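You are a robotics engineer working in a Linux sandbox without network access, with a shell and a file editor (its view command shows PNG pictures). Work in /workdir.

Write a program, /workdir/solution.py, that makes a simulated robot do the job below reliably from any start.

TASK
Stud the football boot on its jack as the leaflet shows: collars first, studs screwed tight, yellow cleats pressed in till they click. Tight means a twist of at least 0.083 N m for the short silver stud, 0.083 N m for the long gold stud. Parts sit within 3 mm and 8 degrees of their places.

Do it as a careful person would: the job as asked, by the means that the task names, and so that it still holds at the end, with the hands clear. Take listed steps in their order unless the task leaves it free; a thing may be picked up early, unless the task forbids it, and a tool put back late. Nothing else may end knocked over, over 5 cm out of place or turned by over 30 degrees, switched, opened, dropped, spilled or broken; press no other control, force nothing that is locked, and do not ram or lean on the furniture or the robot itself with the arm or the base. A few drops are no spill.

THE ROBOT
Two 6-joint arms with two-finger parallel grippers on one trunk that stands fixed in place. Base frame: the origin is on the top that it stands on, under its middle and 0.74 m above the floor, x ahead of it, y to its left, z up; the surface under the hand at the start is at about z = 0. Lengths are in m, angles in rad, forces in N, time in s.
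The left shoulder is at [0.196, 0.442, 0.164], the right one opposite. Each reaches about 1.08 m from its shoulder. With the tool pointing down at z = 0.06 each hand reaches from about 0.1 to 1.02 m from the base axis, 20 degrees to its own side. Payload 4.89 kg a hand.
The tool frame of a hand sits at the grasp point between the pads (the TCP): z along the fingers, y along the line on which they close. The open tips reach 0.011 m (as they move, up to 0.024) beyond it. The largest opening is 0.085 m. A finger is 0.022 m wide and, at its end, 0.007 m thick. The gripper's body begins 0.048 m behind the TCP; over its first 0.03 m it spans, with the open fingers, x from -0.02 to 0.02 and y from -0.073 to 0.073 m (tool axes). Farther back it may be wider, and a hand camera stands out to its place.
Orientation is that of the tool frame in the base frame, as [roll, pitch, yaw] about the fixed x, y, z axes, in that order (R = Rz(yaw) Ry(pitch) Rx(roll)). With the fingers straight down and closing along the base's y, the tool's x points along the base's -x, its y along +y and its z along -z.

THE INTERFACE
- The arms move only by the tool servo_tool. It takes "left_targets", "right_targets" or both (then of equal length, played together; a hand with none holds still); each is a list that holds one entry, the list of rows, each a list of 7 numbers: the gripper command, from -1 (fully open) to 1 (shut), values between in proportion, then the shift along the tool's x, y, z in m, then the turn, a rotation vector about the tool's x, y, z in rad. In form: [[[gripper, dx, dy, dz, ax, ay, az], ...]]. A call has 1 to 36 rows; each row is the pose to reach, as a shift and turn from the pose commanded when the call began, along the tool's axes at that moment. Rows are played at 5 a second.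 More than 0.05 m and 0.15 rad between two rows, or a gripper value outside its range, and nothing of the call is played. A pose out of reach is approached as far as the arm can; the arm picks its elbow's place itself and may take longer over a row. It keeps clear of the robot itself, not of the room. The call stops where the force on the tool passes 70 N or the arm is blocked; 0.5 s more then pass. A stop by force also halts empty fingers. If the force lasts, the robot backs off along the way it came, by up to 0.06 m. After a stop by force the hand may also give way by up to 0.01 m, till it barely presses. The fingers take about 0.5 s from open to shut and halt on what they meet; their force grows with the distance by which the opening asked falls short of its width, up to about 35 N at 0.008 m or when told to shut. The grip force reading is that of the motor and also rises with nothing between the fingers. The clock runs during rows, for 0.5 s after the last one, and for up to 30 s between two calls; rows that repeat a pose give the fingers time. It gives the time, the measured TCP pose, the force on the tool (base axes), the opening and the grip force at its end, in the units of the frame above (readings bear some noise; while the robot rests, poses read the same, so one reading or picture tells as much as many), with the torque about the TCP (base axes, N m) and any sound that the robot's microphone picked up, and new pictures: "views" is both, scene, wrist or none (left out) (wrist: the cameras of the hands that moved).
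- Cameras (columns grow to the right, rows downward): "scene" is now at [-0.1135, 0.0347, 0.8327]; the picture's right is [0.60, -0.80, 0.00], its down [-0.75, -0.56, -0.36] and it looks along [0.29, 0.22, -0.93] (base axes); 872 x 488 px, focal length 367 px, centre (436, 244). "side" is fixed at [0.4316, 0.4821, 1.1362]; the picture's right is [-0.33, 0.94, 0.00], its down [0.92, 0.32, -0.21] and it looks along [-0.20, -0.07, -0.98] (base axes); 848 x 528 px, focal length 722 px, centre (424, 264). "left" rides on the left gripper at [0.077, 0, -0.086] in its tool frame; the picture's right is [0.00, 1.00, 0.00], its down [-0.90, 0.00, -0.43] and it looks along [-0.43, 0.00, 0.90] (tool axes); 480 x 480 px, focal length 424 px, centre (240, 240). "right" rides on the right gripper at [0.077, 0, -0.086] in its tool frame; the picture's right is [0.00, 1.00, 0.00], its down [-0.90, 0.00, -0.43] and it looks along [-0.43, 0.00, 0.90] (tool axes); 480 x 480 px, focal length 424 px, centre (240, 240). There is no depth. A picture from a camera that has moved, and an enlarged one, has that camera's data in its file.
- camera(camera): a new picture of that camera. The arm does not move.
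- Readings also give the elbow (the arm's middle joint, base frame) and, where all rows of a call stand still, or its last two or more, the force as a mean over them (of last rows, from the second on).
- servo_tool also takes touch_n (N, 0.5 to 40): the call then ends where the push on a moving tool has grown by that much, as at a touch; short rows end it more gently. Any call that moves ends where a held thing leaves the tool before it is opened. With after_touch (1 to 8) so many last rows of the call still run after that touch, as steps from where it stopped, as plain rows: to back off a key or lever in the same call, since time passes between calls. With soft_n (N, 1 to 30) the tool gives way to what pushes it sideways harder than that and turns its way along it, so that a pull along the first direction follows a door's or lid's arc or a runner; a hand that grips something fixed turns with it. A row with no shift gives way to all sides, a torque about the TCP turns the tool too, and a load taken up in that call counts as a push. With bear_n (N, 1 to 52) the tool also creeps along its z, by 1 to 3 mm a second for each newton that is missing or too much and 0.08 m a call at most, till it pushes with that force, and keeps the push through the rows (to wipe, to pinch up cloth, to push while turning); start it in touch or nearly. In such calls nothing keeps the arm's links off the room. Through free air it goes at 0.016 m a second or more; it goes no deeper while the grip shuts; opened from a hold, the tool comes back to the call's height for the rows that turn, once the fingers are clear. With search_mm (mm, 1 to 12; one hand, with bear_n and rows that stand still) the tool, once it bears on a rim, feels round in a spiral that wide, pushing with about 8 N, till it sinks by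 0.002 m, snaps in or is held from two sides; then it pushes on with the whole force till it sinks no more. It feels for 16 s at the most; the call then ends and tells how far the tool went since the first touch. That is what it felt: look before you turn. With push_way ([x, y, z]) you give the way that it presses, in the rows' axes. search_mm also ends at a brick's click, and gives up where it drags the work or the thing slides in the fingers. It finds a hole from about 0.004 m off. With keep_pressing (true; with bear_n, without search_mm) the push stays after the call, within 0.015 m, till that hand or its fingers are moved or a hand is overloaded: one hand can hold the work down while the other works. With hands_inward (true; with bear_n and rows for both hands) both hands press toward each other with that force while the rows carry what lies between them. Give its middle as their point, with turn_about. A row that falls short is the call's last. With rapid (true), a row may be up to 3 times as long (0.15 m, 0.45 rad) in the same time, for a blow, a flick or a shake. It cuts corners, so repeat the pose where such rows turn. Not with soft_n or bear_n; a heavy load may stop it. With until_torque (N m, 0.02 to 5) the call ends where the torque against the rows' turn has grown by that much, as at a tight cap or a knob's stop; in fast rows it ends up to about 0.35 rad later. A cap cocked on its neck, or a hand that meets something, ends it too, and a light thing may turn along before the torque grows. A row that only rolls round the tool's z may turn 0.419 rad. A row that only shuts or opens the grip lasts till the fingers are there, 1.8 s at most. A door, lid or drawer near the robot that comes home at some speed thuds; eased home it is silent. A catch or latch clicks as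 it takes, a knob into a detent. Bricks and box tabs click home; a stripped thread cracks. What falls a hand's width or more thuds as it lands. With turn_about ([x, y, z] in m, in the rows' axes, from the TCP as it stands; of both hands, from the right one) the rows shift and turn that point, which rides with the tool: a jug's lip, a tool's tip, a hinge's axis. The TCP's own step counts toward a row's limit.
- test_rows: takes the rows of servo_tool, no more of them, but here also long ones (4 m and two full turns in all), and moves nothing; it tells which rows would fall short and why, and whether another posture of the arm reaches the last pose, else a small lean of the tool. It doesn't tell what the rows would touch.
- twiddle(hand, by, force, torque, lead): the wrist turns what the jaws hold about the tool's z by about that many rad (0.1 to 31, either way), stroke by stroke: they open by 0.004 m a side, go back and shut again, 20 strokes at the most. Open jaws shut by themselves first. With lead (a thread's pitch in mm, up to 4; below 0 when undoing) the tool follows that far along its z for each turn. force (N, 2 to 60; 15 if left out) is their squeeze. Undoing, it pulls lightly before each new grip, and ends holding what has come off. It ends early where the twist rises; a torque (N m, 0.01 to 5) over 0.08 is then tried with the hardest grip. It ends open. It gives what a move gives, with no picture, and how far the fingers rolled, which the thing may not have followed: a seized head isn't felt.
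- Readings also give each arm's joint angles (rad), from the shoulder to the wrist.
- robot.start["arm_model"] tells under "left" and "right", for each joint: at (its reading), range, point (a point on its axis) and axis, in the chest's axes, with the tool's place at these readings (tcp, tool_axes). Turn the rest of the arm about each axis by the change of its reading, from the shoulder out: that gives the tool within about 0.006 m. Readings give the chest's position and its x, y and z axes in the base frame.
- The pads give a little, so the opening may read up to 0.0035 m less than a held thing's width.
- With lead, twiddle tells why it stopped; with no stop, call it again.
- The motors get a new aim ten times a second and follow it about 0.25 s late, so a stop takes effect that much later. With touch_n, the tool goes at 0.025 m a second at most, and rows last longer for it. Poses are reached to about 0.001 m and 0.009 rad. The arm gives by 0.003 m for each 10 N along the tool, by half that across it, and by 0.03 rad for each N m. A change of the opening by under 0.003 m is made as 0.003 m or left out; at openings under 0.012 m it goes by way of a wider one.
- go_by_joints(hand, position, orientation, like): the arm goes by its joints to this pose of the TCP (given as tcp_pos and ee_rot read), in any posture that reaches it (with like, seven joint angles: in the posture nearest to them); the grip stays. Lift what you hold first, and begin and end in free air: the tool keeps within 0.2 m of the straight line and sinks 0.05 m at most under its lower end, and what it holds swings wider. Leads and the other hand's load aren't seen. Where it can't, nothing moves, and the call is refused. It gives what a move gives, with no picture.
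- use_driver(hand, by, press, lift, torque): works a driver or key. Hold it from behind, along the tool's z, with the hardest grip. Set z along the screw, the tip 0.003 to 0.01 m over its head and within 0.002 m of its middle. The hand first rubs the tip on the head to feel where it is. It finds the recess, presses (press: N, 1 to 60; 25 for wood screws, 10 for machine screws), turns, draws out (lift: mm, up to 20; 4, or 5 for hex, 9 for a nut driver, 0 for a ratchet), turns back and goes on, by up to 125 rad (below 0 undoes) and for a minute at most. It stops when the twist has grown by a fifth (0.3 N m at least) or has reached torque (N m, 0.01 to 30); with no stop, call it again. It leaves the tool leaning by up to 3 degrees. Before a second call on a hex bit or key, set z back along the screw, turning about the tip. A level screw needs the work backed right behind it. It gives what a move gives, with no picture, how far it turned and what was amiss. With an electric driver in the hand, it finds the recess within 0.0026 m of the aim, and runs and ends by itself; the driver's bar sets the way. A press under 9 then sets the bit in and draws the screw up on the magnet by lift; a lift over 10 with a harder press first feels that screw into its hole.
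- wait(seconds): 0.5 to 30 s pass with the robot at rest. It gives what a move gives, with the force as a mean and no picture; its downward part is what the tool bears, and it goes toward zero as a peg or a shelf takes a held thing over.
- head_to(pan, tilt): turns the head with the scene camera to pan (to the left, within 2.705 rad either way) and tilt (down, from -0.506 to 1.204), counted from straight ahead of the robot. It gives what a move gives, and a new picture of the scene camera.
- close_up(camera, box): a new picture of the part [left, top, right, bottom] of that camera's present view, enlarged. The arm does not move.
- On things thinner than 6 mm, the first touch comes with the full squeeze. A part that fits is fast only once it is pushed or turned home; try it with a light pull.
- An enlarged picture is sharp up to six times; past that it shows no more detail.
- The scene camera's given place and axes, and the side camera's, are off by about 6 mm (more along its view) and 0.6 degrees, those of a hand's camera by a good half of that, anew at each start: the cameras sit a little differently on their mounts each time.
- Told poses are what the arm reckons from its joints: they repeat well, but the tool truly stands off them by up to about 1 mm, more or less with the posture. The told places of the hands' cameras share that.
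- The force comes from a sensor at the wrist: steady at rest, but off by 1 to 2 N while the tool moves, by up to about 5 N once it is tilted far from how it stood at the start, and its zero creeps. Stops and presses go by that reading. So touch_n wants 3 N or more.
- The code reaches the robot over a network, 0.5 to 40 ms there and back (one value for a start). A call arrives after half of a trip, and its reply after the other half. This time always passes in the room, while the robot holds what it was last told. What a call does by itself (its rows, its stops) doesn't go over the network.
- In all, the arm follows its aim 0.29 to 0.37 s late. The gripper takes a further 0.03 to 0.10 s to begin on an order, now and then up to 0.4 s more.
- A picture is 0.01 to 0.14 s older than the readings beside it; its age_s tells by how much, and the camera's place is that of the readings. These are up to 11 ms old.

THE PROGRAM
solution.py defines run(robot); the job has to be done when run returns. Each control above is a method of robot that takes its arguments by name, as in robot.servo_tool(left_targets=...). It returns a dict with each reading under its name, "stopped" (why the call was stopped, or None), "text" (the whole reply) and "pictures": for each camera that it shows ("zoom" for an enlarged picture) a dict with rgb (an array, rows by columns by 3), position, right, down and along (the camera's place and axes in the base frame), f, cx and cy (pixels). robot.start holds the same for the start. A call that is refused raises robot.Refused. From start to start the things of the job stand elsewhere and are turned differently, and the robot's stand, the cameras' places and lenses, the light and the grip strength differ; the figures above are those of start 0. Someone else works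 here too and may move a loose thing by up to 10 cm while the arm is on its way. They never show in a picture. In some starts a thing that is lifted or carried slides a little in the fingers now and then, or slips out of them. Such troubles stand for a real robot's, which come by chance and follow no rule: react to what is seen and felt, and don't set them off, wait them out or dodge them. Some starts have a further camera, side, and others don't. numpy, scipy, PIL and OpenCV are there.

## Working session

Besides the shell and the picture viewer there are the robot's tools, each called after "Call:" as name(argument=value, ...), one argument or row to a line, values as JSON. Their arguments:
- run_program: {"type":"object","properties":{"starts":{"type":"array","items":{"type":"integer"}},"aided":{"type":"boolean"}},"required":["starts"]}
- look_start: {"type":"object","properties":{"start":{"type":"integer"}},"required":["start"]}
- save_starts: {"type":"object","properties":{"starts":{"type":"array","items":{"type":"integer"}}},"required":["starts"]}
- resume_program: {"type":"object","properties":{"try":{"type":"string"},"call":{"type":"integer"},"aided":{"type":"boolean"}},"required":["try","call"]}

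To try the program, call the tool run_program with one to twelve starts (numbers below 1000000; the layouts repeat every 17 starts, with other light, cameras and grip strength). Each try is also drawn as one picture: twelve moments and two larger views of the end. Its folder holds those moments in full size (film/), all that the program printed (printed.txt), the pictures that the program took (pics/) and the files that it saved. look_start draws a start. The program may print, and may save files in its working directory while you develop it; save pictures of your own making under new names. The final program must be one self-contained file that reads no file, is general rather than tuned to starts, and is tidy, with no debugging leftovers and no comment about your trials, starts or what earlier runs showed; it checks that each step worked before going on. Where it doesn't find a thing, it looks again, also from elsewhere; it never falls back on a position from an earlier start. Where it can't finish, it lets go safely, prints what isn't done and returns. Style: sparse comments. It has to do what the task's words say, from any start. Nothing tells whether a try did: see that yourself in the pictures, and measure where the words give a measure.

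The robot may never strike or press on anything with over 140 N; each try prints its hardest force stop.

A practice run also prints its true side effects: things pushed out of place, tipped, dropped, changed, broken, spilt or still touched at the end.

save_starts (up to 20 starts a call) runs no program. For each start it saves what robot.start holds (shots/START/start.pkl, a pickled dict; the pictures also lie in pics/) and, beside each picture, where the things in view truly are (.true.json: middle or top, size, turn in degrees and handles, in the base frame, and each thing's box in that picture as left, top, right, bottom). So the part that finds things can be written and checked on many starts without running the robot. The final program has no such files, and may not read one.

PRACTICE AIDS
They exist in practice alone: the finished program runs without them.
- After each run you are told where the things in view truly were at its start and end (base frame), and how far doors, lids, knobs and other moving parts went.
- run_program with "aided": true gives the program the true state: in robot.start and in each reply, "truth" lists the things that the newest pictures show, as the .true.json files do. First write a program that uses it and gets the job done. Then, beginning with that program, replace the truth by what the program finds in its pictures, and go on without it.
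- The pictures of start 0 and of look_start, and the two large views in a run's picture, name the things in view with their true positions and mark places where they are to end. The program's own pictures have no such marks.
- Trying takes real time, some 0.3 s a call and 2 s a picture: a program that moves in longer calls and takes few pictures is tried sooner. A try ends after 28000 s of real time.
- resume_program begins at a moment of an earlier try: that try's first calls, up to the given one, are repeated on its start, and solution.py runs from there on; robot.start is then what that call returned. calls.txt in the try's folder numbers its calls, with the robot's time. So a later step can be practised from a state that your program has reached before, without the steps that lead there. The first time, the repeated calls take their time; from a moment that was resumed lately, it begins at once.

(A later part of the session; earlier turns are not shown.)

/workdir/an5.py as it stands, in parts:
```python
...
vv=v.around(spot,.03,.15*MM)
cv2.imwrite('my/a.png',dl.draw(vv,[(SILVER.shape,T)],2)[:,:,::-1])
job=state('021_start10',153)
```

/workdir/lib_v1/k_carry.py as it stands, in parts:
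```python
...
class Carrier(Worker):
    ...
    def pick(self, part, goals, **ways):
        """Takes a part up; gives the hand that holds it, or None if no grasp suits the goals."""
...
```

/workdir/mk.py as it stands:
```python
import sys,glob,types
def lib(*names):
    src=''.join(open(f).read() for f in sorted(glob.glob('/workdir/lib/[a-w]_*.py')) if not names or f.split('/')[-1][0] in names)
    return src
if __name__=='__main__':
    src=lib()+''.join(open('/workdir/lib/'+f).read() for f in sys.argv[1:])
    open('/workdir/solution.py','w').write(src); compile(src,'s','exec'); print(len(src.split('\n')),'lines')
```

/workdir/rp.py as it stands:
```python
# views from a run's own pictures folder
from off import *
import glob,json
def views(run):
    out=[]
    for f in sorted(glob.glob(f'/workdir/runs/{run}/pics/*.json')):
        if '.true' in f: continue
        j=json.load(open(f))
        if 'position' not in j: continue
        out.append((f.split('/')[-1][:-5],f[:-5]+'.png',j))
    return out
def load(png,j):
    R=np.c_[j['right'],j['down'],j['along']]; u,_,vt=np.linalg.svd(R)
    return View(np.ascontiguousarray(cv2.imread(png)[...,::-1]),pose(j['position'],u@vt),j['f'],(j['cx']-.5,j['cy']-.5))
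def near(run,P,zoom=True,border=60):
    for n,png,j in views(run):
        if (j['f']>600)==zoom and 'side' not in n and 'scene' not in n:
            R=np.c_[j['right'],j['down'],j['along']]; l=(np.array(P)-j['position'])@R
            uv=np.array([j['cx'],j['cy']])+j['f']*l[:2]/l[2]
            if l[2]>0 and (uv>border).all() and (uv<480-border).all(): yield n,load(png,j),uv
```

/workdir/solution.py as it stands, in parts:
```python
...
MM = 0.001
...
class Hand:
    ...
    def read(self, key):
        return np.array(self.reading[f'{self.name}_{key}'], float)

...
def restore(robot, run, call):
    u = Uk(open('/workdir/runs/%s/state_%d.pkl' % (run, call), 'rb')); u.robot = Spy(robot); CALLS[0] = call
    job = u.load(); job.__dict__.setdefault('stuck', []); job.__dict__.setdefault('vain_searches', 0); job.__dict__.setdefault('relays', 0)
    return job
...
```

Call:
run_program(
  starts=[125,128,129,130],
  aided=true,
)

```text
start 125: the program ran to its end; ended at 477 s after 259 calls; force stops 0; side effects: none; picture: runs/045_start125/film.png
truly, at the start (base frame, m): red stud collar middle [0.306, 0.404, 0.012], turned -92.0 degrees; red stud collar middle [0.308, 0.452, 0.012], turned -97.0 degrees; red stud collar middle [0.306, 0.491, 0.012], turned -83.0 degrees; red stud collar middle [0.345, 0.39, 0.02], turned -90.0 degrees; red stud collar middle [0.345, 0.44, 0.02], turned -90.0 degrees; red stud collar middle [0.345, 0.49, 0.02], turned -90.0 degrees; short silver stud middle [0.286, 0.098, 0.006], turned 74.0 degrees; short silver stud middle [0.239, 0.127, 0.006], turned -64.0 degrees; short silver stud middle [0.135, 0.005, 0.006], turned -78.0 degrees; short silver stud middle [0.208, 0.061, 0.006], turned -43.0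 degrees; long gold stud middle [0.403, 0.092, 0.006], turned -122.0 degrees; long gold stud middle [0.588, -0.049, 0.006], turned -27.0 degrees; yellow cleat middle [0.45, 0.034, 0.004], turned 79.0 degrees; yellow cleat middle [0.366, -0.156, 0.004], turned -46.0 degrees; leaflet middle [0.59, 0.219, 0.133], turned -89.0 degrees
truly, at the end (base frame, m): red stud collar middle [0.306, 0.404, 0.012], turned -92.0 degrees; red stud collar middle [0.308, 0.452, 0.012], turned -97.0 degrees; red stud collar middle [0.306, 0.491, 0.012], turned -83.0 degrees; red stud collar middle [0.345, 0.39, 0.02], turned -90.0 degrees; red stud collar middle [0.345, 0.44, 0.02], turned -90.0 degrees; red stud collar middle [0.345, 0.49, 0.02], turned -90.0 degrees; short silver stud middle [0.286, 0.098, 0.006], turned 74.0 degrees; short silver stud middle [0.239, 0.127, 0.006], turned -64.0 degrees; short silver stud middle [0.135, 0.005, 0.006], turned -78.0 degrees; short silver stud middle [0.208, 0.061, 0.006], turned -43.0 degrees; long gold stud middle [0.403, 0.092, 0.006], turned -122.0 degrees; yellow cleat middle [0.45, 0.034, 0.004], turned 79.0 degrees; yellow cleat middle [0.366, -0.156, 0.004], turned -46.0 degrees; small brush wheel middle [0.345, -0.255, 0.017], turned -90.0 degrees; steel flange middle [0.225, -0.28, 0.004], turned -90.0 degrees; leaflet middle [0.59, 0.219, 0.133], turned -89.0 degrees
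vain 0 missing 0 calls 258 worst 0.0009

start 128: the program ran to its end; ended at 386 s after 224 calls; force stops 0; side effects: none; picture: runs/045_start128/film.png
truly, at the start (base frame, m): red stud collar middle [0.355, 0.395, 0.012], turned -85.0 degrees; red stud collar middle [0.335, 0.44, 0.02], turned -90.0 degrees; red stud collar middle [0.353, 0.48, 0.012], turned -86.0 degrees; red stud collar middle [0.395, 0.39, 0.02], turned -90.0 degrees; red stud collar middle [0.399, 0.453, 0.016], turned -90.0 degrees; red stud collar middle [0.395, 0.49, 0.02], turned -90.0 degrees; short silver stud middle [0.34, 0.17, 0.006], turned 163.0 degrees; short silver stud middle [0.205, -0.118, 0.006], turned 141.0 degrees; short silver stud middle [0.57, -0.094, 0.006], turned 176.0 degrees; short silver stud middle [0.209, -0.005, 0.006], turned 76.0 degrees; long gold stud middle [0.507, -0.156, 0.006], turned 1.0 degrees; long gold stud middle [0.466, 0.098, 0.006], turned -119.0 degrees; yellow cleat middle [0.512, -0.106, 0.004], turned -35.0 degrees; yellow cleat middle [0.503, -0.055, 0.004], turned 25.0 degrees; leaflet middle [0.621, 0.192, 0.133], turned -94.0 degrees; small brush wheel middle [0.395, -0.255, 0.017], turned -90.0 degrees
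truly, at the end (base frame, m): red stud collar middle [0.355, 0.395, 0.012], turned -85.0 degrees; red stud collar middle [0.335, 0.44, 0.02], turned -90.0 degrees; red stud collar middle [0.353, 0.48, 0.012], turned -86.0 degrees; red stud collar middle [0.395, 0.39, 0.02], turned -90.0 degrees; red stud collar middle [0.399, 0.453, 0.016], turned -90.0 degrees; red stud collar middle [0.395, 0.49, 0.02], turned -90.0 degrees; short silver stud middle [0.34, 0.17, 0.006], turned 163.0 degrees; short silver stud middle [0.205, -0.118, 0.006], turned 141.0 degrees; short silver stud middle [0.57, -0.094, 0.006], turned 176.0 degrees; short silver stud middle [0.209, -0.005, 0.006], turned 76.0 degrees; long gold stud middle [0.507, -0.156, 0.006], turned 1.0 degrees; long gold stud middle [0.466, 0.098, 0.006], turned -119.0 degrees; yellow cleat middle [0.512, -0.106, 0.004], turned -35.0 degrees; yellow cleat middle [0.503, -0.055, 0.004], turned 25.0 degrees; steel flange middle [0.275, -0.28, 0.004], turned -90.0 degrees; small brush wheel middle [0.395, -0.255, 0.017], turned -90.0 degrees
vain 0 missing 0 calls 223 worst 0.0008

start 129: the program ran to its end; ended at 155 s after 100 calls; force stops 0; side effects: none; picture: runs/045_start129/film.png
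truly, at the start (base frame, m): red stud collar middle [0.335, 0.49, 0.02], turned -90.0 degrees; red stud collar middle [0.349, 0.541, 0.016], turned -88.0 degrees; red stud collar middle [0.352, 0.585, 0.012], turned -91.0 degrees; red stud collar middle [0.397, 0.503, 0.016], turned -85.0 degrees; red stud collar middle [0.395, 0.538, 0.02], turned -88.0 degrees; red stud collar middle [0.393, 0.577, 0.016], turned -94.0 degrees; short silver stud middle [0.273, 0.409, 0.006], turned 66.0 degrees; short silver stud middle [0.632, 0.055, 0.006], turned -31.0 degrees; short silver stud middle [0.469, -0.064, 0.006], turned -113.0 degrees; short silver stud middle [0.281, 0.258, 0.006], turned -120.0 degrees; long gold stud middle [0.386, -0.072, 0.006], turned -139.0 degrees; long gold stud middle [0.597, 0.003, 0.006], turned -36.0 degrees; yellow cleat middle [0.578, 0.101, 0.004], turned 150.0 degrees; yellow cleat middle [0.455, 0.035, 0.019], turned -90.0 degrees; small brush wheel middle [0.395, -0.155, 0.017], turned -90.0 degrees; steel flange middle [0.275, -0.18, 0.004], turned -90.0 degrees
truly, at the end (base frame, m): red stud collar middle [0.335, 0.49, 0.02], turned -90.0 degrees; red stud collar middle [0.349, 0.541, 0.016], turned -88.0 degrees; red stud collar middle [0.352, 0.585, 0.012], turned -91.0 degrees; red stud collar middle [0.397, 0.503, 0.016], turned -85.0 degrees; red stud collar middle [0.395, 0.538, 0.02], turned -88.0 degrees; red stud collar middle [0.393, 0.577, 0.016], turned -94.0 degrees; short silver stud middle [0.273, 0.409, 0.006], turned 66.0 degrees; short silver stud middle [0.632, 0.055, 0.006], turned -31.0 degrees; short silver stud middle [0.469, -0.064, 0.006], turned -113.0 degrees; short silver stud middle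 [0.281, 0.258, 0.006], turned -120.0 degrees; long gold stud middle [0.386, -0.072, 0.006], turned -139.0 degrees; long gold stud middle [0.597, 0.003, 0.006], turned -36.0 degrees; yellow cleat middle [0.578, 0.101, 0.004], turned 150.0 degrees; yellow cleat middle [0.455, 0.035, 0.019], turned -90.0 degrees; leaflet middle [0.607, 0.387, 0.133], turned -98.0 degrees; small brush wheel middle [0.395, -0.155, 0.017], turned -90.0 degrees
vain 0 missing 0 calls 99 worst 0.001

start 130: the program ran to its end; ended at 408 s after 239 calls; force stops 0; side effects: none; picture: runs/045_start130/film.png
truly, at the start (base frame, m): red stud collar middle [0.339, 0.505, 0.015], turned -89.0 degrees; red stud collar middle [0.335, 0.54, 0.02], turned -90.0 degrees; red stud collar middle [0.335, 0.59, 0.02], turned -90.0 degrees; red stud collar middle [0.383, 0.504, 0.012], turned -81.0 degrees; red stud collar middle [0.395, 0.54, 0.02], turned -90.0 degrees; red stud collar middle [0.38, 0.579, 0.012], turned -95.0 degrees; short silver stud middle [0.288, -0.075, 0.006], turned -146.0 degrees; short silver stud middle [0.501, 0.265, 0.006], turned -65.0 degrees; short silver stud middle [0.161, 0.181, 0.006], turned -4.0 degrees; short silver stud middle [0.294, 0.343, 0.006], turned -19.0 degrees; long gold stud middle [0.583, 0.019, 0.006], turned 147.0 degrees; long gold stud middle [0.207, 0.065, 0.006], turned 88.0 degrees; yellow cleat middle [0.595, 0.089, 0.004], turned 57.0 degrees; yellow cleat middle [0.505, 0.081, 0.004], turned -49.0 degrees; small brush wheel middle [0.395, -0.155, 0.017], turned -90.0 degrees; steel flange middle [0.275, -0.18, 0.004], turned -90.0 degrees
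truly, at the end (base frame, m): red stud collar middle [0.339, 0.505, 0.015], turned -89.0 degrees; red stud collar middle [0.335, 0.54, 0.02], turned -90.0 degrees; red stud collar middle [0.335, 0.59, 0.02], turned -90.0 degrees; red stud collar middle [0.383, 0.504, 0.012], turned -81.0 degrees; red stud collar middle [0.395, 0.54, 0.02], turned -90.0 degrees; red stud collar middle [0.38, 0.579, 0.012], turned -95.0 degrees; short silver stud middle [0.288, -0.075, 0.006], turned -146.0 degrees; short silver stud middle [0.501, 0.265, 0.006], turned -65.0 degrees; short silver stud middle [0.161, 0.181, 0.006], turned -4.0 degrees; short silver stud middle [0.294, 0.343, 0.006], turned -19.0 degrees; long gold stud middle [0.583, 0.019, 0.006], turned 147.0 degrees; long gold stud middle [0.207, 0.065, 0.006], turned 88.0 degrees; yellow cleat middle [0.595, 0.089, 0.004], turned 57.0 degrees; yellow cleat middle [0.505, 0.081, 0.004], turned -49.0 degrees; small brush wheel middle [0.395, -0.155, 0.017], turned -90.0 degrees; steel flange middle [0.275, -0.18, 0.004], turned -90.0 degrees
vain 1 missing 0 calls 238 worst 0.0011
```

```bash
cd /workdir && cat > dg.py <<'EOF'
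import glob,collections,re
C=collections.Counter(); S=collections.Counter(); L=[]; per=collections.Counter()
for f in sorted(glob.glob('runs/*/notes.txt')):
    run=f.split('/')[1]
    if 'x_drop' in run or int(run[:3])<23: continue
    src=open(f'runs/{run}/solution.py').read()
    if 'DROP' in src or 'restore(robot, RUN' in src: continue
    kind=None; per[run]+=0
    for l in open(f):
        w=l.split()
        if len(w)<2: continue
        if w[1]=='---': kind=' '.join(w[2:4])+' '+w[-2]
        if w[1]=='===': kind='fit '+w[3]
        if w[1]=='pick': C[kind]+=1; pick=l; last='pick'
        if w[1] in('hold','probe','put','set'): last=w[1]
        if 'left the tool' in l or 'slipped out' in l or 'the held thing' in l: S[kind]+=1; per[run]+=1; L.append((run,kind,last,pick.split()[6],int(w[0])-int(pick.split()[0])))
for k in sorted(C): print(k,C[k],S[k],round(S[k]/C[k],3))
print(collections.Counter(per.values()),len(per))
print(collections.Counter((l[2],l[4]) for l in L))
EOF
python3 dg.py; cat lib/x_drop.py
```

```text
_move = Hand.move
DICE = [None]
def move(self, poses):
    if DICE[0] is None: DICE[0] = np.random.default_rng(int(abs(self.robot.start['right_tcp_pos'][0]) * 1e4) + int(self.robot.start['pictures']['scene']['rgb'][100, 100].sum()))
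    if self.part and len(poses) >= 5 and DICE[0].random() < 0.2:
        k = DICE[0].integers(2, len(poses)); self.play(poses[:k])
        note('DROP', self.part.kind.name, self.at()[:3, 3] / MM)
        part, self.part = self.part, None
        self.play([poses[k]] * 4, [self.width() + 0.008] * 2 + [0] * 2); self.part = part
        raise Trouble('dropped on purpose')
    return _move(self, poses)
Hand.move = move
PATIENCE = 70Traceback (most recent call last):
  File "/workdir/dg.py", line 17, in <module>
    for k in sorted(C): print(k,C[k],S[k],round(S[k]/C[k],3))
             ~~~~~~^^^
TypeError: '<' not supported between instances of 'NoneType' and 'str'
```

```bash
cd /workdir && sed -i 's/sorted(C)/sorted(C,key=str)/' dg.py && python3 dg.py
```

```text
None 1 0 0.0
fit long 79 0 0.0
fit short 166 1 0.006
fit yellow 77 0 0.0
long gold direct 90 2 0.022
long gold relay 52 1 0.019
red collar direct 282 7 0.025
red collar relay 11 2 0.182
short silver direct 191 6 0.031
short silver relay 148 2 0.014
yellow cleat direct 88 1 0.011
yellow cleat relay 90 0 0.0
Counter({0: 36, 1: 6, 2: 5, 3: 2}) 49
Counter({('pick', 2): 16, ('hold', 4): 4, ('pick', 3): 2})
```

```bash
cd /workdir && cp -r lib lib_bak_046 && python3 fin.py /workdir/solution.py && grep -nE "note\(|DEV|pickle|open\(|truth|traceback" solution.py; md5sum solution.py; cp solution.py my/final_046.py
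```

```text
1973 lines
unused local edges eye
unused global _
unused global _
unused global _
unused global _
undefined set()
1077e57c6373ba84c9c5763f1ed55399  solution.py
```

Call:
run_program(
  starts=[131,132,133,134,135,136],
)

```text
start 131: the program ran to its end; ended at 2291 s after 1382 calls; force stops 0; side effects: none; picture: runs/046_start131/film.png
truly, at the start (base frame, m): red stud collar middle [0.235, 0.34, 0.02], turned -90.0 degrees; red stud collar middle [0.234, 0.391, 0.02], turned -89.0 degrees; red stud collar middle [0.235, 0.44, 0.02], turned -90.0 degrees; red stud collar middle [0.295, 0.34, 0.02], turned -90.0 degrees; red stud collar middle [0.276, 0.391, 0.012], turned -87.0 degrees; red stud collar middle [0.295, 0.44, 0.02], turned -90.0 degrees; short silver stud middle [0.394, 0.182, 0.006], turned -113.0 degrees; short silver stud middle [0.043, -0.095, 0.006], turned -16.0 degrees; short silver stud middle [0.443, -0.17, 0.006], turned 12.0 degrees; short silver stud middle [0.09, -0.201, 0.006], turned 67.0 degrees; long gold stud middle [0.519, -0.093, 0.006], turned -85.0 degrees; long gold stud middle [0.377, 0.095, 0.006], turned -173.0 degrees; yellow cleat middle [0.451, -0.122, 0.004], turned 131.0 degrees; yellow cleat middle [0.374, 0.037, 0.004], turned 29.0 degrees; leaflet middle [0.531, 0.152, 0.133], turned -89.0 degrees
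truly, at the end (base frame, m): red stud collar middle [0.321, 0.234, 0.122], turned 111.0 degrees; red stud collar middle [0.285, 0.074, 0.122], turned -155.0 degrees; red stud collar middle [0.331, 0.124, 0.122], turned -8.0 degrees; red stud collar middle [0.279, 0.124, 0.122], turned -35.0 degrees; red stud collar middle [0.328, 0.074, 0.122], turned 160.0 degrees; red stud collar middle [0.289, 0.234, 0.122], turned -99.0 degrees; short silver stud middle [0.329, 0.074, 0.125], turned 4.0 degrees; short silver stud middle [0.279, 0.124, 0.125], turned -67.0 degrees; short silver stud middle [0.286, 0.074, 0.125], turned -73.0 degrees; short silver stud middle [0.331, 0.124, 0.125], turned 108.0 degrees; long gold stud middle [0.288, 0.234, 0.128], turned 21.0 degrees; long gold stud middle [0.322, 0.234, 0.128], turned 19.0 degrees; yellow cleat middle [0.309, 0.044, 0.121], turned -90.0 degrees; yellow cleat middle [0.306, 0.099, 0.121], turned -91.0 degrees
Held up: the fingers missed a short silver stud
The boot is studded.

start 132: the program ran to its end; ended at 2507 s after 1549 calls; force stops 0; side effects: none; picture: runs/046_start132/film.png
truly, at the start (base frame, m): red stud collar middle [0.337, 0.304, 0.016], turned -93.0 degrees; red stud collar middle [0.335, 0.34, 0.02], turned -90.0 degrees; red stud collar middle [0.35, 0.392, 0.016], turned -84.0 degrees; red stud collar middle [0.378, 0.291, 0.012], turned -93.0 degrees; red stud collar middle [0.382, 0.341, 0.016], turned -98.0 degrees; red stud collar middle [0.395, 0.39, 0.02], turned -90.0 degrees; short silver stud middle [0.274, -0.182, 0.006], turned 167.0 degrees; short silver stud middle [0.261, 0.077, 0.006], turned -151.0 degrees; short silver stud middle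 [0.282, 0.123, 0.006], turned 129.0 degrees; short silver stud middle [0.395, -0.27, 0.006], turned -53.0 degrees; long gold stud middle [0.349, 0.03, 0.006], turned 26.0 degrees; long gold stud middle [0.217, -0.231, 0.006], turned 72.0 degrees; yellow cleat middle [0.516, 0.009, 0.004], turned 36.0 degrees; yellow cleat middle [0.481, 0.065, 0.004], turned -88.0 degrees; leaflet middle [0.639, 0.1, 0.133], turned -90.0 degrees; small brush wheel middle [0.395, -0.355, 0.017], turned -90.0 degrees
truly, at the end (base frame, m): red stud collar middle [0.431, 0.074, 0.122], turned -99.0 degrees; red stud collar middle [0.379, 0.074, 0.122], turned 37.0 degrees; red stud collar middle [0.422, 0.184, 0.122], turned -88.0 degrees; red stud collar middle [0.429, 0.023, 0.122], turned -9.0 degrees; red stud collar middle [0.386, 0.023, 0.122], turned -166.0 degrees; red stud collar middle [0.388, 0.184, 0.122], turned -98.0 degrees; short silver stud middle [0.429, 0.024, 0.125], turned 169.0 degrees; short silver stud middle [0.386, 0.024, 0.125], turned 112.0 degrees; short silver stud middle [0.431, 0.074, 0.125], turned 80.0 degrees; short silver stud middle [0.379, 0.074, 0.125], turned -85.0 degrees; long gold stud middle [0.388, 0.184, 0.128], turned 22.0 degrees; long gold stud middle [0.422, 0.184, 0.128], turned -36.0 degrees; yellow cleat middle [0.409, -0.006, 0.121], turned -90.0 degrees; yellow cleat middle [0.371, 0.053, 0.004], turned 91.0 degrees
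Held up: stopped in row 4 (right hand): the held thing left the tool; the commanded pose is now the measured one
Held up: stopped in row 17 (right hand): the held thing left the tool; the commanded pose is now the measured one
Held up: a yellow cleat is out of reach
Held up: a yellow cleat is out of reach
Held up: a yellow cleat is out of reach
Held up: stopped in row 18 (left hand): the held thing left the tool; the commanded pose is now the measured one
Held up: a red collar is not where it should be
Held up: a part does not go into its seat
Not done: 1 of 2 yellow cleats

start 133: the program ran to its end; ended at 2222 s after 1386 calls; force stops 0; side effects: none; picture: runs/046_start133/film.png
truly, at the start (base frame, m): red stud collar middle [0.235, 0.34, 0.02], turned -90.0 degrees; red stud collar middle [0.249, 0.376, 0.012], turned -86.0 degrees; red stud collar middle [0.251, 0.42, 0.012], turned -89.0 degrees; red stud collar middle [0.295, 0.34, 0.02], turned -90.0 degrees; red stud collar middle [0.295, 0.39, 0.02], turned -90.0 degrees; red stud collar middle [0.295, 0.44, 0.02], turned -90.0 degrees; short silver stud middle [0.246, 0.04, 0.006], turned -75.0 degrees; short silver stud middle [0.086, -0.193, 0.006], turned -148.0 degrees; short silver stud middle [0.568, -0.108, 0.006], turned 180.0 degrees; short silver stud middle [0.142, 0.034, 0.006], turned -162.0 degrees; long gold stud middle [0.203, 0.169, 0.006], turned -93.0 degrees; long gold stud middle [0.351, 0.042, 0.006], turned 159.0 degrees; yellow cleat middle [0.371, 0.14, 0.004], turned -165.0 degrees; yellow cleat middle [0.407, 0.013, 0.004], turned -179.0 degrees; leaflet middle [0.543, 0.151, 0.133], turned -89.0 degrees
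truly, at the end (base frame, m): red stud collar middle [0.331, 0.124, 0.122], turned 6.0 degrees; red stud collar middle [0.286, 0.074, 0.122], turned -125.0 degrees; red stud collar middle [0.328, 0.074, 0.122], turned -130.0 degrees; red stud collar middle [0.289, 0.234, 0.122], turned -119.0 degrees; red stud collar middle [0.279, 0.124, 0.122], turned 4.0 degrees; red stud collar middle [0.321, 0.234, 0.122], turned -115.0 degrees; short silver stud middle [0.331, 0.124, 0.125], turned 69.0 degrees; short silver stud middle [0.286, 0.074, 0.125], turned -60.0 degrees; short silver stud middle [0.279, 0.124, 0.125], turned 179.0 degrees; short silver stud middle [0.329, 0.074, 0.125], turned -74.0 degrees; long gold stud middle [0.322, 0.234, 0.128], turned 20.0 degrees; long gold stud middle [0.288, 0.234, 0.128], turned -101.0 degrees; yellow cleat middle [0.306, 0.099, 0.121], turned -91.0 degrees; yellow cleat middle [0.309, 0.044, 0.121], turned -91.0 degrees
The boot is studded.

start 134: the program ran to its end; ended at 2279 s after 1424 calls; force stops 0; side effects: none; picture: runs/046_start134/film.png
truly, at the start (base frame, m): red stud collar middle [0.352, 0.293, 0.012], turned -84.0 degrees; red stud collar middle [0.335, 0.34, 0.02], turned -90.0 degrees; red stud collar middle [0.348, 0.39, 0.016], turned -89.0 degrees; red stud collar middle [0.395, 0.29, 0.02], turned -90.0 degrees; red stud collar middle [0.379, 0.352, 0.012], turned -96.0 degrees; red stud collar middle [0.395, 0.39, 0.02], turned -90.0 degrees; short silver stud middle [0.263, -0.178, 0.006], turned 78.0 degrees; short silver stud middle [0.239, 0.079, 0.006], turned 27.0 degrees; short silver stud middle [0.567, -0.262, 0.006], turned 133.0 degrees; short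 silver stud middle [0.612, -0.046, 0.006], turned 16.0 degrees; long gold stud middle [0.269, -0.051, 0.006], turned -85.0 degrees; long gold stud middle [0.407, -0.251, 0.006], turned -91.0 degrees; yellow cleat middle [0.634, -0.088, 0.004], turned -47.0 degrees; yellow cleat middle [0.524, -0.058, 0.004], turned 148.0 degrees; leaflet middle [0.597, 0.225, 0.133], turned -88.0 degrees
truly, at the end (base frame, m): red stud collar middle [0.386, 0.024, 0.122], turned -21.0 degrees; red stud collar middle [0.379, 0.074, 0.122], turned 173.0 degrees; red stud collar middle [0.431, 0.074, 0.122], turned -11.0 degrees; red stud collar middle [0.388, 0.184, 0.122], turned -72.0 degrees; red stud collar middle [0.429, 0.024, 0.122], turned 179.0 degrees; red stud collar middle [0.422, 0.184, 0.122], turned -143.0 degrees; short silver stud middle [0.429, 0.024, 0.125], turned 139.0 degrees; short silver stud middle [0.379, 0.074, 0.125], turned 62.0 degrees; short silver stud middle [0.386, 0.024, 0.125], turned 53.0 degrees; short silver stud middle [0.431, 0.074, 0.125], turned -66.0 degrees; long gold stud middle [0.388, 0.184, 0.128], turned 84.0 degrees; long gold stud middle [0.422, 0.184, 0.128], turned 21.0 degrees; yellow cleat middle [0.406, 0.049, 0.121], turned -91.0 degrees; yellow cleat middle [0.409, -0.006, 0.121], turned -91.0 degrees
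Held up: a short silver stud is not where it should be
The boot is studded.

start 135: the program ran to its end; ended at 2257 s after 1484 calls; force stops 0; side effects: none; picture: runs/046_start135/film.png
truly, at the start (base frame, m): red stud collar middle [0.335, 0.44, 0.02], turned -90.0 degrees; red stud collar middle [0.335, 0.49, 0.02], turned -90.0 degrees; red stud collar middle [0.351, 0.527, 0.012], turned -88.0 degrees; red stud collar middle [0.395, 0.441, 0.02], turned -86.0 degrees; red stud collar middle [0.376, 0.487, 0.012], turned -116.0 degrees; red stud collar middle [0.395, 0.54, 0.02], turned -90.0 degrees; short silver stud middle [0.429, -0.095, 0.006], turned 116.0 degrees; short silver stud middle [0.228, -0.001, 0.006], turned 82.0 degrees; short silver stud middle [0.319, 0.213, 0.006], turned 54.0 degrees; long gold stud middle [0.183, -0.053, 0.006], turned -178.0 degrees; long gold stud middle [0.22, 0.052, 0.006], turned -54.0 degrees; yellow cleat middle [0.442, 0.126, 0.004], turned 60.0 degrees; yellow cleat middle [0.49, 0.2, 0.004], turned -166.0 degrees; leaflet middle [0.639, 0.25, 0.133], turned -90.0 degrees
truly, at the end (base frame, m): red stud collar middle [0.379, 0.224, 0.122], turned -40.0 degrees; red stud collar middle [0.431, 0.224, 0.122], turned -51.0 degrees; red stud collar middle [0.428, 0.174, 0.122], turned -22.0 degrees; red stud collar middle [0.389, 0.334, 0.122], turned -146.0 degrees; red stud collar middle [0.385, 0.174, 0.122], turned 128.0 degrees; red stud collar middle [0.422, 0.334, 0.122], turned -126.0 degrees; short silver stud middle [0.386, 0.174, 0.125], turned -10.0 degrees; short silver stud middle [0.379, 0.224, 0.125], turned -130.0 degrees; short silver stud middle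 [0.431, 0.224, 0.125], turned 106.0 degrees; short silver stud middle [0.429, 0.174, 0.125], turned 20.0 degrees; long gold stud middle [0.388, 0.334, 0.128], turned 139.0 degrees; long gold stud middle [0.422, 0.334, 0.128], turned 22.0 degrees; yellow cleat middle [0.406, 0.199, 0.121], turned -91.0 degrees; yellow cleat middle [0.409, 0.144, 0.121], turned -90.0 degrees
Held up: stopped in row 4 (left hand): the held thing left the tool; the commanded pose is now the measured one
Held up: a yellow cleat is not where it should be
The boot is studded.

start 136: the program ran to its end; ended at 2130 s after 1336 calls; force stops 0; side effects: none; picture: runs/046_start136/film.png
truly, at the start (base frame, m): red stud collar middle [0.286, 0.404, 0.016], turned -81.0 degrees; red stud collar middle [0.306, 0.453, 0.012], turned -93.0 degrees; red stud collar middle [0.285, 0.49, 0.02], turned -90.0 degrees; red stud collar middle [0.345, 0.39, 0.02], turned -90.0 degrees; red stud collar middle [0.345, 0.44, 0.02], turned -90.0 degrees; red stud collar middle [0.345, 0.49, 0.02], turned -90.0 degrees; short silver stud middle [0.235, 0.091, 0.006], turned 105.0 degrees; short silver stud middle [0.136, -0.002, 0.006], turned -148.0 degrees; short silver stud middle [0.468, -0.047, 0.006], turned 132.0 degrees; short silver stud middle [0.461, 0.07, 0.006], turned -128.0 degrees; long gold stud middle [0.184, -0.067, 0.006], turned 13.0 degrees; long gold stud middle [0.269, 0.183, 0.006], turned -58.0 degrees; yellow cleat middle [0.304, 0.138, 0.004], turned -119.0 degrees; yellow cleat middle [0.418, 0.098, 0.004], turned -178.0 degrees; leaflet middle [0.589, 0.199, 0.133], turned -90.0 degrees
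truly, at the end (base frame, m): red stud collar middle [0.336, 0.124, 0.122], turned -80.0 degrees; red stud collar middle [0.379, 0.124, 0.122], turned 108.0 degrees; red stud collar middle [0.381, 0.174, 0.122], turned -9.0 degrees; red stud collar middle [0.329, 0.174, 0.122], turned -52.0 degrees; red stud collar middle [0.338, 0.284, 0.122], turned -96.0 degrees; red stud collar middle [0.372, 0.284, 0.122], turned -156.0 degrees; short silver stud middle [0.378, 0.124, 0.125], turned -40.0 degrees; short silver stud middle [0.329, 0.174, 0.125], turned 51.0 degrees; short silver stud middle [0.381, 0.174, 0.125], turned 110.0 degrees; short silver stud middle [0.335, 0.124, 0.125], turned -146.0 degrees; long gold stud middle [0.372, 0.284, 0.128], turned 80.0 degrees; long gold stud middle [0.338, 0.284, 0.128], turned 21.0 degrees; yellow cleat middle [0.356, 0.149, 0.121], turned -90.0 degrees; yellow cleat middle [0.359, 0.094, 0.121], turned -90.0 degrees
The boot is studded.
```

```bash
cd /workdir && md5sum solution.py && cat lib/e_fixtures.py && cat > dg.py <<'EOF'
from rp import *
P=np.array([.371,.053,.004])
L=list(near('046_start132',P,True,100)); print([(n,(v.eye/MM).round().tolist()) for n,v,uv in L][:12])
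W=list(near('046_start132',P,False,60)); print([(n,(v.eye/MM).round().tolist()) for n,v,uv in W][-8:])
ims=[]
for n,v,uv in L[:4]+W[-2:]:
    im=v.rgb.copy(); cv2.putText(im,n,(5,20),0,.6,(255,255,0),2); ims.append(cv2.resize(im,(400,400)))
while len(ims)%3: ims.append(ims[0]*0)
cv2.imwrite('my/a.png',np.vstack([np.hstack(ims[i:i+3]) for i in range(0,len(ims),3)])[...,::-1])
EOF
python3 dg.py
```

```text
1077e57c6373ba84c9c5763f1ed55399  solution.py


# ---------------------------------------------------------------- fixtures
# Sizes in mm, in each fixture's own frame, which lies on the bench.

HOLDER_TOP, TRAY_TOP, PEG_TOP, SOLE, INSERT_TOP = 16, 8, 16, 118, 122.1
HOLES = [(x, y, HOLDER_TOP) for x in (-60, 0) for y in (-50, 0, 50)]
HOLDER_SLOTS = [(60, y, HOLDER_TOP) for y in (-25, 25)]
PEGS = [(x, y, PEG_TOP) for x in (-30, 30) for y in (-50, 0, 50)]
FRONT = [(-20.2, -86, SOLE), (22.8, -86, SOLE), (-26.2, -36.2, SOLE), (26.2, -36.2, SOLE)]
HEEL = [(-17.1, 74.2, SOLE), (17.1, 74.2, SOLE)]
SOLE_SLOTS = [(3.2, -116.3, SOLE), (0.9, -61.2, SOLE)]
# Sections of the boot from toe to heel: y, the sole's two edges, the lowest point.
LAST = np.array([(-136, 0, 9, 100), (-130, -9, 18, 88), (-120, -18, 25, 80), (-100, -29.5, 34.5, 70),
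                 (-80, -37.5, 39.5, 64), (-60, -42, 42, 56), (-40, -42.5, 40.5, 49), (-20, -38, 34.5, 43),
                 (0, -33, 25.5, 37), (20, -30.5, 25, 37), (60, -30, 27.5, 38), (80, -27, 26, 38),
                 (100, -20.5, 20.5, 40), (110, -13, 13, 42), (115.5, -3, 3, 44)])
BENCH = ((-0.05, 0.75), (-0.65, 0.75))
LEAFLET_HEIGHT, LEAFLET_DEPTH = 0.265, 0.193

HOLDER_RIM = Outline([oblong(180, 160, HOLDER_TOP)], 3, signed=False)
HOLDER_MARKS = Outline([ring(2.8, 0, 10) + p for p in HOLES] + [oblong(13, 5, 0) + p for p in HOLDER_SLOTS], 2)
TRAY_RIM = Outline([oblong(120, 160, TRAY_TOP)], 3, signed=False)
TRAY_MARKS = Outline([ring(3.5, 1, 10)[::-1] + (x, y, TRAY_TOP) for x in (-53, 53) for y in (-73, 73)], 2)
BOOT_RIM = Outline([[(b, y, SOLE) for y, _, b, _ in LAST] + [(a, y, SOLE) for y, a, _, _ in LAST[::-1]]],
                   3, signed=False)
BOOT_MARKS = Outline([ring(2.4, INSERT_TOP - SOLE, 10) + p for p in FRONT + HEEL]
                     + [oblong(13, 5, 0) + p for p in SOLE_SLOTS], 2)
FIXTURES = ((HOLDER_RIM, HOLDER_MARKS), (TRAY_RIM, TRAY_MARKS), (BOOT_RIM, BOOT_MARKS))


def holder_blocks(T):
    return [Block(box((-90, 90), (-80, 80), (0, HOLDER_TOP)), T)]


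def tray_blocks(T):
    pegs = [Block(drum(radius, 0, top), T @ pose((x * MM, y * MM, 0)))
            for x, y, _ in PEGS for radius, top in ((7, PEG_TOP), (3.5, 21))]
    return [Block(box((-60, 60), (-80, 80), (0, TRAY_TOP)), T), *pegs]


def boot_blocks(T):
    def section(y, a, b, low):
        waist, inset = 0.4 * SOLE + 0.6 * low, 0.2 * (b - a)
        return [(a, y, SOLE), (b, y, SOLE), (a - 1, y, waist), (b + 1, y, waist),
                (a + inset, y, low), (b - inset, y, low)]

    upper = [Block(np.vstack([section(*s) for s in LAST[i:j]]) * MM, T) for i, j in ((0, 4), (3, 8), (7, 10), (9, 15))]
    bolts = [Block(drum(9, 0, 19), T @ pose((x * MM, y * MM, 0))) for x in (-35, 35) for y in (-30, 97)]
    return [*upper, *bolts, Block(box((-51, 51), (-45, 108), (0, 11)), T),
            Block(drum(25, 0, 45), T @ pose((0, 55 * MM, 0)))]
[('044_zoom', [199.0, -100.0, 581.0]), ('177_zoom', [218.0, -32.0, 79.0]), ('330_zoom', [316.0, 1.0, 253.0]), ('366_zoom', [316.0, -2.0, 253.0]), ('367_zoom', [316.0, -2.0, 253.0]), ('368_zoom', [316.0, -2.0, 253.0]), ('475_zoom', [384.0, 62.0, 385.0]), ('602_zoom', [482.0, -31.0, 371.0]), ('612_zoom', [502.0, 26.0, 286.0]), ('650_zoom', [506.0, 23.0, 272.0]), ('794_zoom', [507.0, 75.0, 294.0])]
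[('318_right', [190.0, -69.0, 580.0]), ('320_right', [361.0, -69.0, 580.0]), ('470_left', [429.0, 19.0, 385.0]), ('482_left', [406.0, 216.0, 581.0]), ('484_left', [235.0, 216.0, 581.0]), ('489_right', [231.0, 0.0, 582.0]), ('491_right', [404.0, 0.0, 579.0]), ('603_right', [482.0, -30.0, 372.0])]
```

View /workdir/my/a.png

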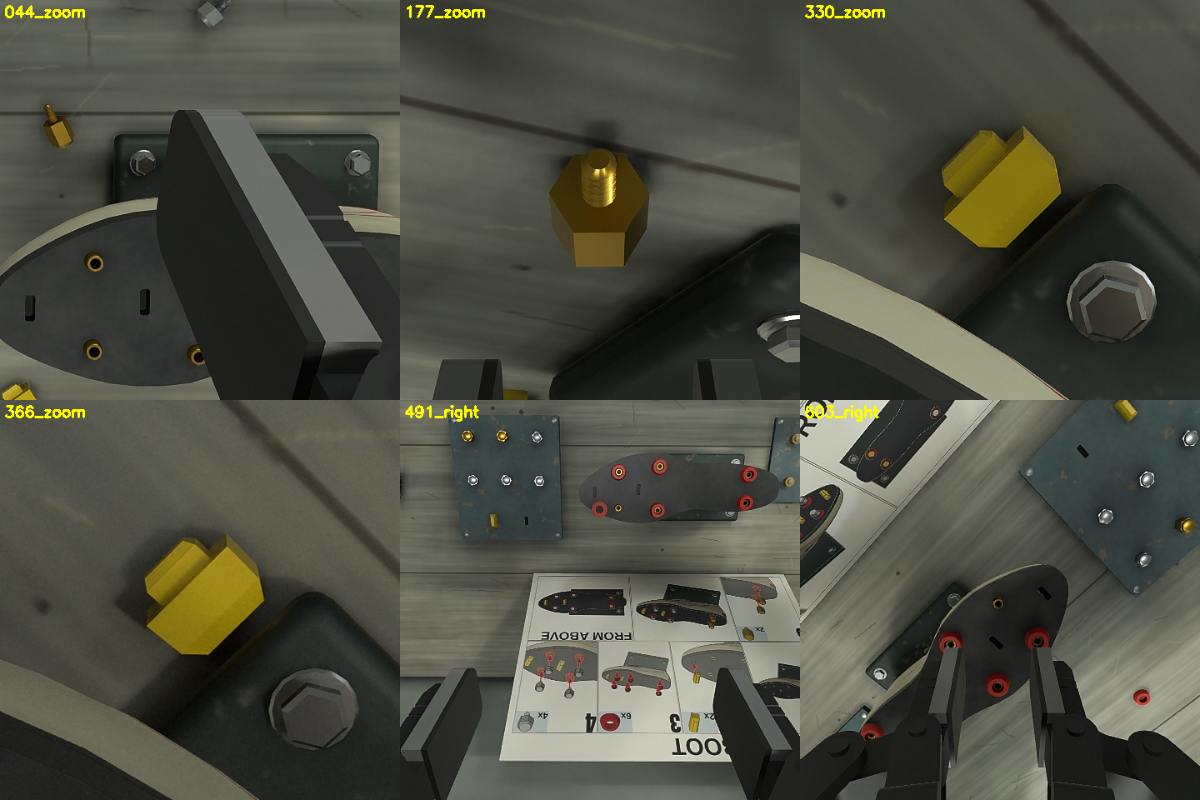

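```bash
cd /workdir && sed -n 1,94p lib/d_space.py && grep -n "def down" -A4 lib/a_geom.py && grep -n "def tip_of" -A4 lib/*.py && grep -n "def rolled" -A4 lib/a_geom.py && awk '{if($2-p>20)printf "%s:%s:%s ", $1,$2,$4; p=$2}' runs/046_start132/calls.txt; echo; cat feas2.py
```

```text
# --------------------------------------------------------------- obstacles

WAYS = unit(np.array([d for d in itertools.product(range(-2, 3), repeat=3) if np.gcd.reduce(d) == 1], float))
FAR = 0.03


class Block:
    """A convex obstacle: the hull of some corners, grown by a margin."""

    def __init__(self, corners, T=np.eye(4), margin=0.0):
        hull = ConvexHull(corners)
        corners = apply(T, hull.points[hull.vertices])
        normals = np.unique(np.vstack([WAYS, hull.equations[:, :3]]).round(4), axis=0) @ T[:3, :3].T
        self.normals, self.offsets = np.float32(normals.T), np.float32((corners @ normals.T).max(0) + margin)
        self.low, self.high = corners.min(0) - margin, corners.max(0) + margin

    def distance(self, points):
        return (np.float32(points) @ self.normals - self.offsets).max(-1)

    def trim(self, points):
        """Pulls in the face just behind which these points lie, as they are known to be outside."""
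        heights = (points @ self.normals - self.offsets).min(0)
        if -7 * MM < heights.max() < 0:
            self.offsets[heights.argmax()] += heights.max()

    def hides(self, points, eye):
        hidden, rays, middle = np.zeros(len(points), bool), points - eye, (self.low + self.high) / 2 - eye
        share = (rays @ middle / (rays * rays).sum(1)).clip(0, 1)
        near = norm(share[:, None] * rays - middle, axis=1) < norm(self.high - self.low) / 2
        start, end = (np.float32(p) @ self.normals - self.offsets for p in (points[near], eye))
        t, entering = start / (start - end + np.float32(1e-12)), end < start
        hidden[near] = np.where(entering, t, 0).max(1).clip(0) < np.where(entering, 1, t).min(1).clip(None, 1)
        return hidden


class Heap(Block):
    """An obstacle from some points down to the bench."""

    def __init__(self, points, margin):
        super().__init__(np.vstack([points, points * [1, 1, 0]]), margin=margin)
        self.points = points


def box(x, y, z):
    return np.array(list(itertools.product(x, y, z)), float) * MM


def drum(radius, low, high, n=12):
    return np.vstack([ring(radius, low, n), ring(radius, high, n)]) * MM


def rod(a, b, radius):
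    return Block(np.vstack([end + radius * WAYS[::3] for end in (a, b)]), margin=0.1 * radius)


def room(blocks, balls):
    """For each set of balls (n, m, 4): its least clearance, and how crowded it is."""
    least, crowding = np.full(len(balls), FAR), np.zeros(len(balls))
    points, radii = balls[..., :3], balls[..., 3]
    low, high = points - radii[..., None] - FAR, points + radii[..., None] + FAR
    lowest, highest = low.min((0, 1)), high.max((0, 1))
    for block in blocks:
        if (lowest > block.high).any() or (highest < block.low).any():
            continue
        near = ((low < block.high) & (high > block.low)).all(-1)
        clear = np.full(near.shape, FAR)
        clear[near] = block.distance(points[near]) - radii[near]
        least = np.minimum(least, clear.min(1))
        for group in (clear[:, :PAD_BALLS], clear[:, PAD_BALLS:]):
            crowding += np.exp(-group.min(1).clip(0) / (4 * MM))
    return least, crowding


def tip_of(width):
    """How far the fingertips reach beyond the TCP at this opening."""
    return np.sqrt(0.057 ** 2 - (width / 2 - 0.0054) ** 2) - 0.0326


def finger_blocks(T, width):
    w, tip = width / 2 / MM, tip_of(width) / MM
    pad = box((-11, 11), (w + 0.3, w + 7), (tip - 38, tip - 0.5))
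    rest = np.vstack([box((-7.5, 7.5), (w + 7, w + 13.5), [tip - 6]), box((-12, 12), (w, w + 32), [tip - 42]),
                      box((-18, 18), (w - 12, w + 45), [tip - 75])])
    return [Block(corners * (1, side, 1), T) for corners in (pad, rest) for side in (1, -1)]


def arm_blocks(name, T, margin=0.0):
    chain = forward(name, np.nan_to_num(joints(name, [T])))[1][0]
    links = ((0, 0.07), (1, 0.075), (2, 0.055), (3, 0.055), (4, 0.055))
    shoulder = rod(chain[0], SHOULDER * MIRROR[name][:3], 0.08 + margin)
    return [shoulder, *[rod(chain[i], chain[i + 1], r + margin) for i, r in links]]

69:def down(yaw=0.0, tilt=0.0):
70-    """Tool pointing down; a positive tilt raises the side with the camera."""
71-    return turn(yaw * Z) @ np.diag([-1.0, 1, -1]) @ turn(tilt * Y)
72-
73-
lib/d_space.py:76:def tip_of(width):
lib/d_space.py-77-    """How far the fingertips reach beyond the TCP at this opening."""
lib/d_space.py-78-    return np.sqrt(0.057 ** 2 - (width / 2 - 0.0054) ** 2) - 0.0326
lib/d_space.py-79-
lib/d_space.py-80-
79:def rolled(T, angles):
80-    return [T @ pose(R=turn(angle * Z)) for angle in angles]
81-
82-
83-# -------------------------------------------------------------- kinematics

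from feas import *
SH={'s':stud_shape(8),'g':stud_shape(13),'c':CLEAT_SHAPE}
def rough(k,T,name,bl):
    pts=apply(T,SH[k].corners); out=[]
    for psi in range(0,360,15):
        y=turn(psi*DEG*Z)@T[:3,0]; x=np.cross(y,-Z); a=pts@y; w=np.ptp(a)
        c=apply(T,{'s':4,'g':6,'c':4}[k]*MM*Z); c=c+y*((a.max()+a.min())/2-c@y); c[2]=0
        op=w+7*MM; P=[];tags=[]
        for th in range(-60,61,10):
          for ph in (-10,-5,0,5,10):
            R=turn(ph*DEG*x)@np.c_[x,y,-Z]@turn(th*DEG*Y)
            corners=gripper_balls(op)[:PAD_BALLS]; corners=corners[corners[:,3]==0,:3]@R.T
            low=R@np.array([np.clip(-th/30,-1,1)*-8*MM,0,tip_of(op)])
            if R[2,0]*low@R[:,0]>0: low=R@np.array([np.clip(-th/30,-1,1)*8*MM,0,tip_of(op)])
            p=c-low; p[2]=MM-corners[:,2].min()
            P.append(pose(p,R)); tags.append((psi,th,ph))
        co,le,_=costs(name,np.array(P),gripper_balls(op),bl)
        out+=[(round(a,2),t) for a,t in zip(co,tags) if np.isfinite(a)]
    return out
for s in range(17):
    H,B,bl,parts=world(s)
    for i,(k,c,yaw) in enumerate(parts):
        others=[Block(drum(13,0,13),pose((p[1][0],p[1][1],0))) for j,p in enumerate(parts) if j!=i]
        G,w=lying_grasps(k)
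        R=turn((yaw+90)*DEG*Z)@turn(90*DEG*X); T=pose((c[0],c[1],{'c':.004}.get(k,.0065)),R)@pose(-{'s':.2,'g':2.7,'c':3}[k]*MM*Z)
        P=np.array([T@g[2] for g in G]); ok=np.zeros(len(G),bool)
        for h in MIRROR: ok|=np.isfinite(costs(h,P,gripper_balls((w+8)*MM),bl+others)[0])
        if ok.sum()<3:
            o=sorted(sum((rough(k,T,h,bl+others) for h in MIRROR),[])); o0=[x for x in o if x[1][2]==0]
            print(s,k,((c-B[:3,3])[:2]/MM).round().tolist(),yaw,len(o),len(o0),[(float(a),b) for a,b in o[:1]+o0[:1]])
```

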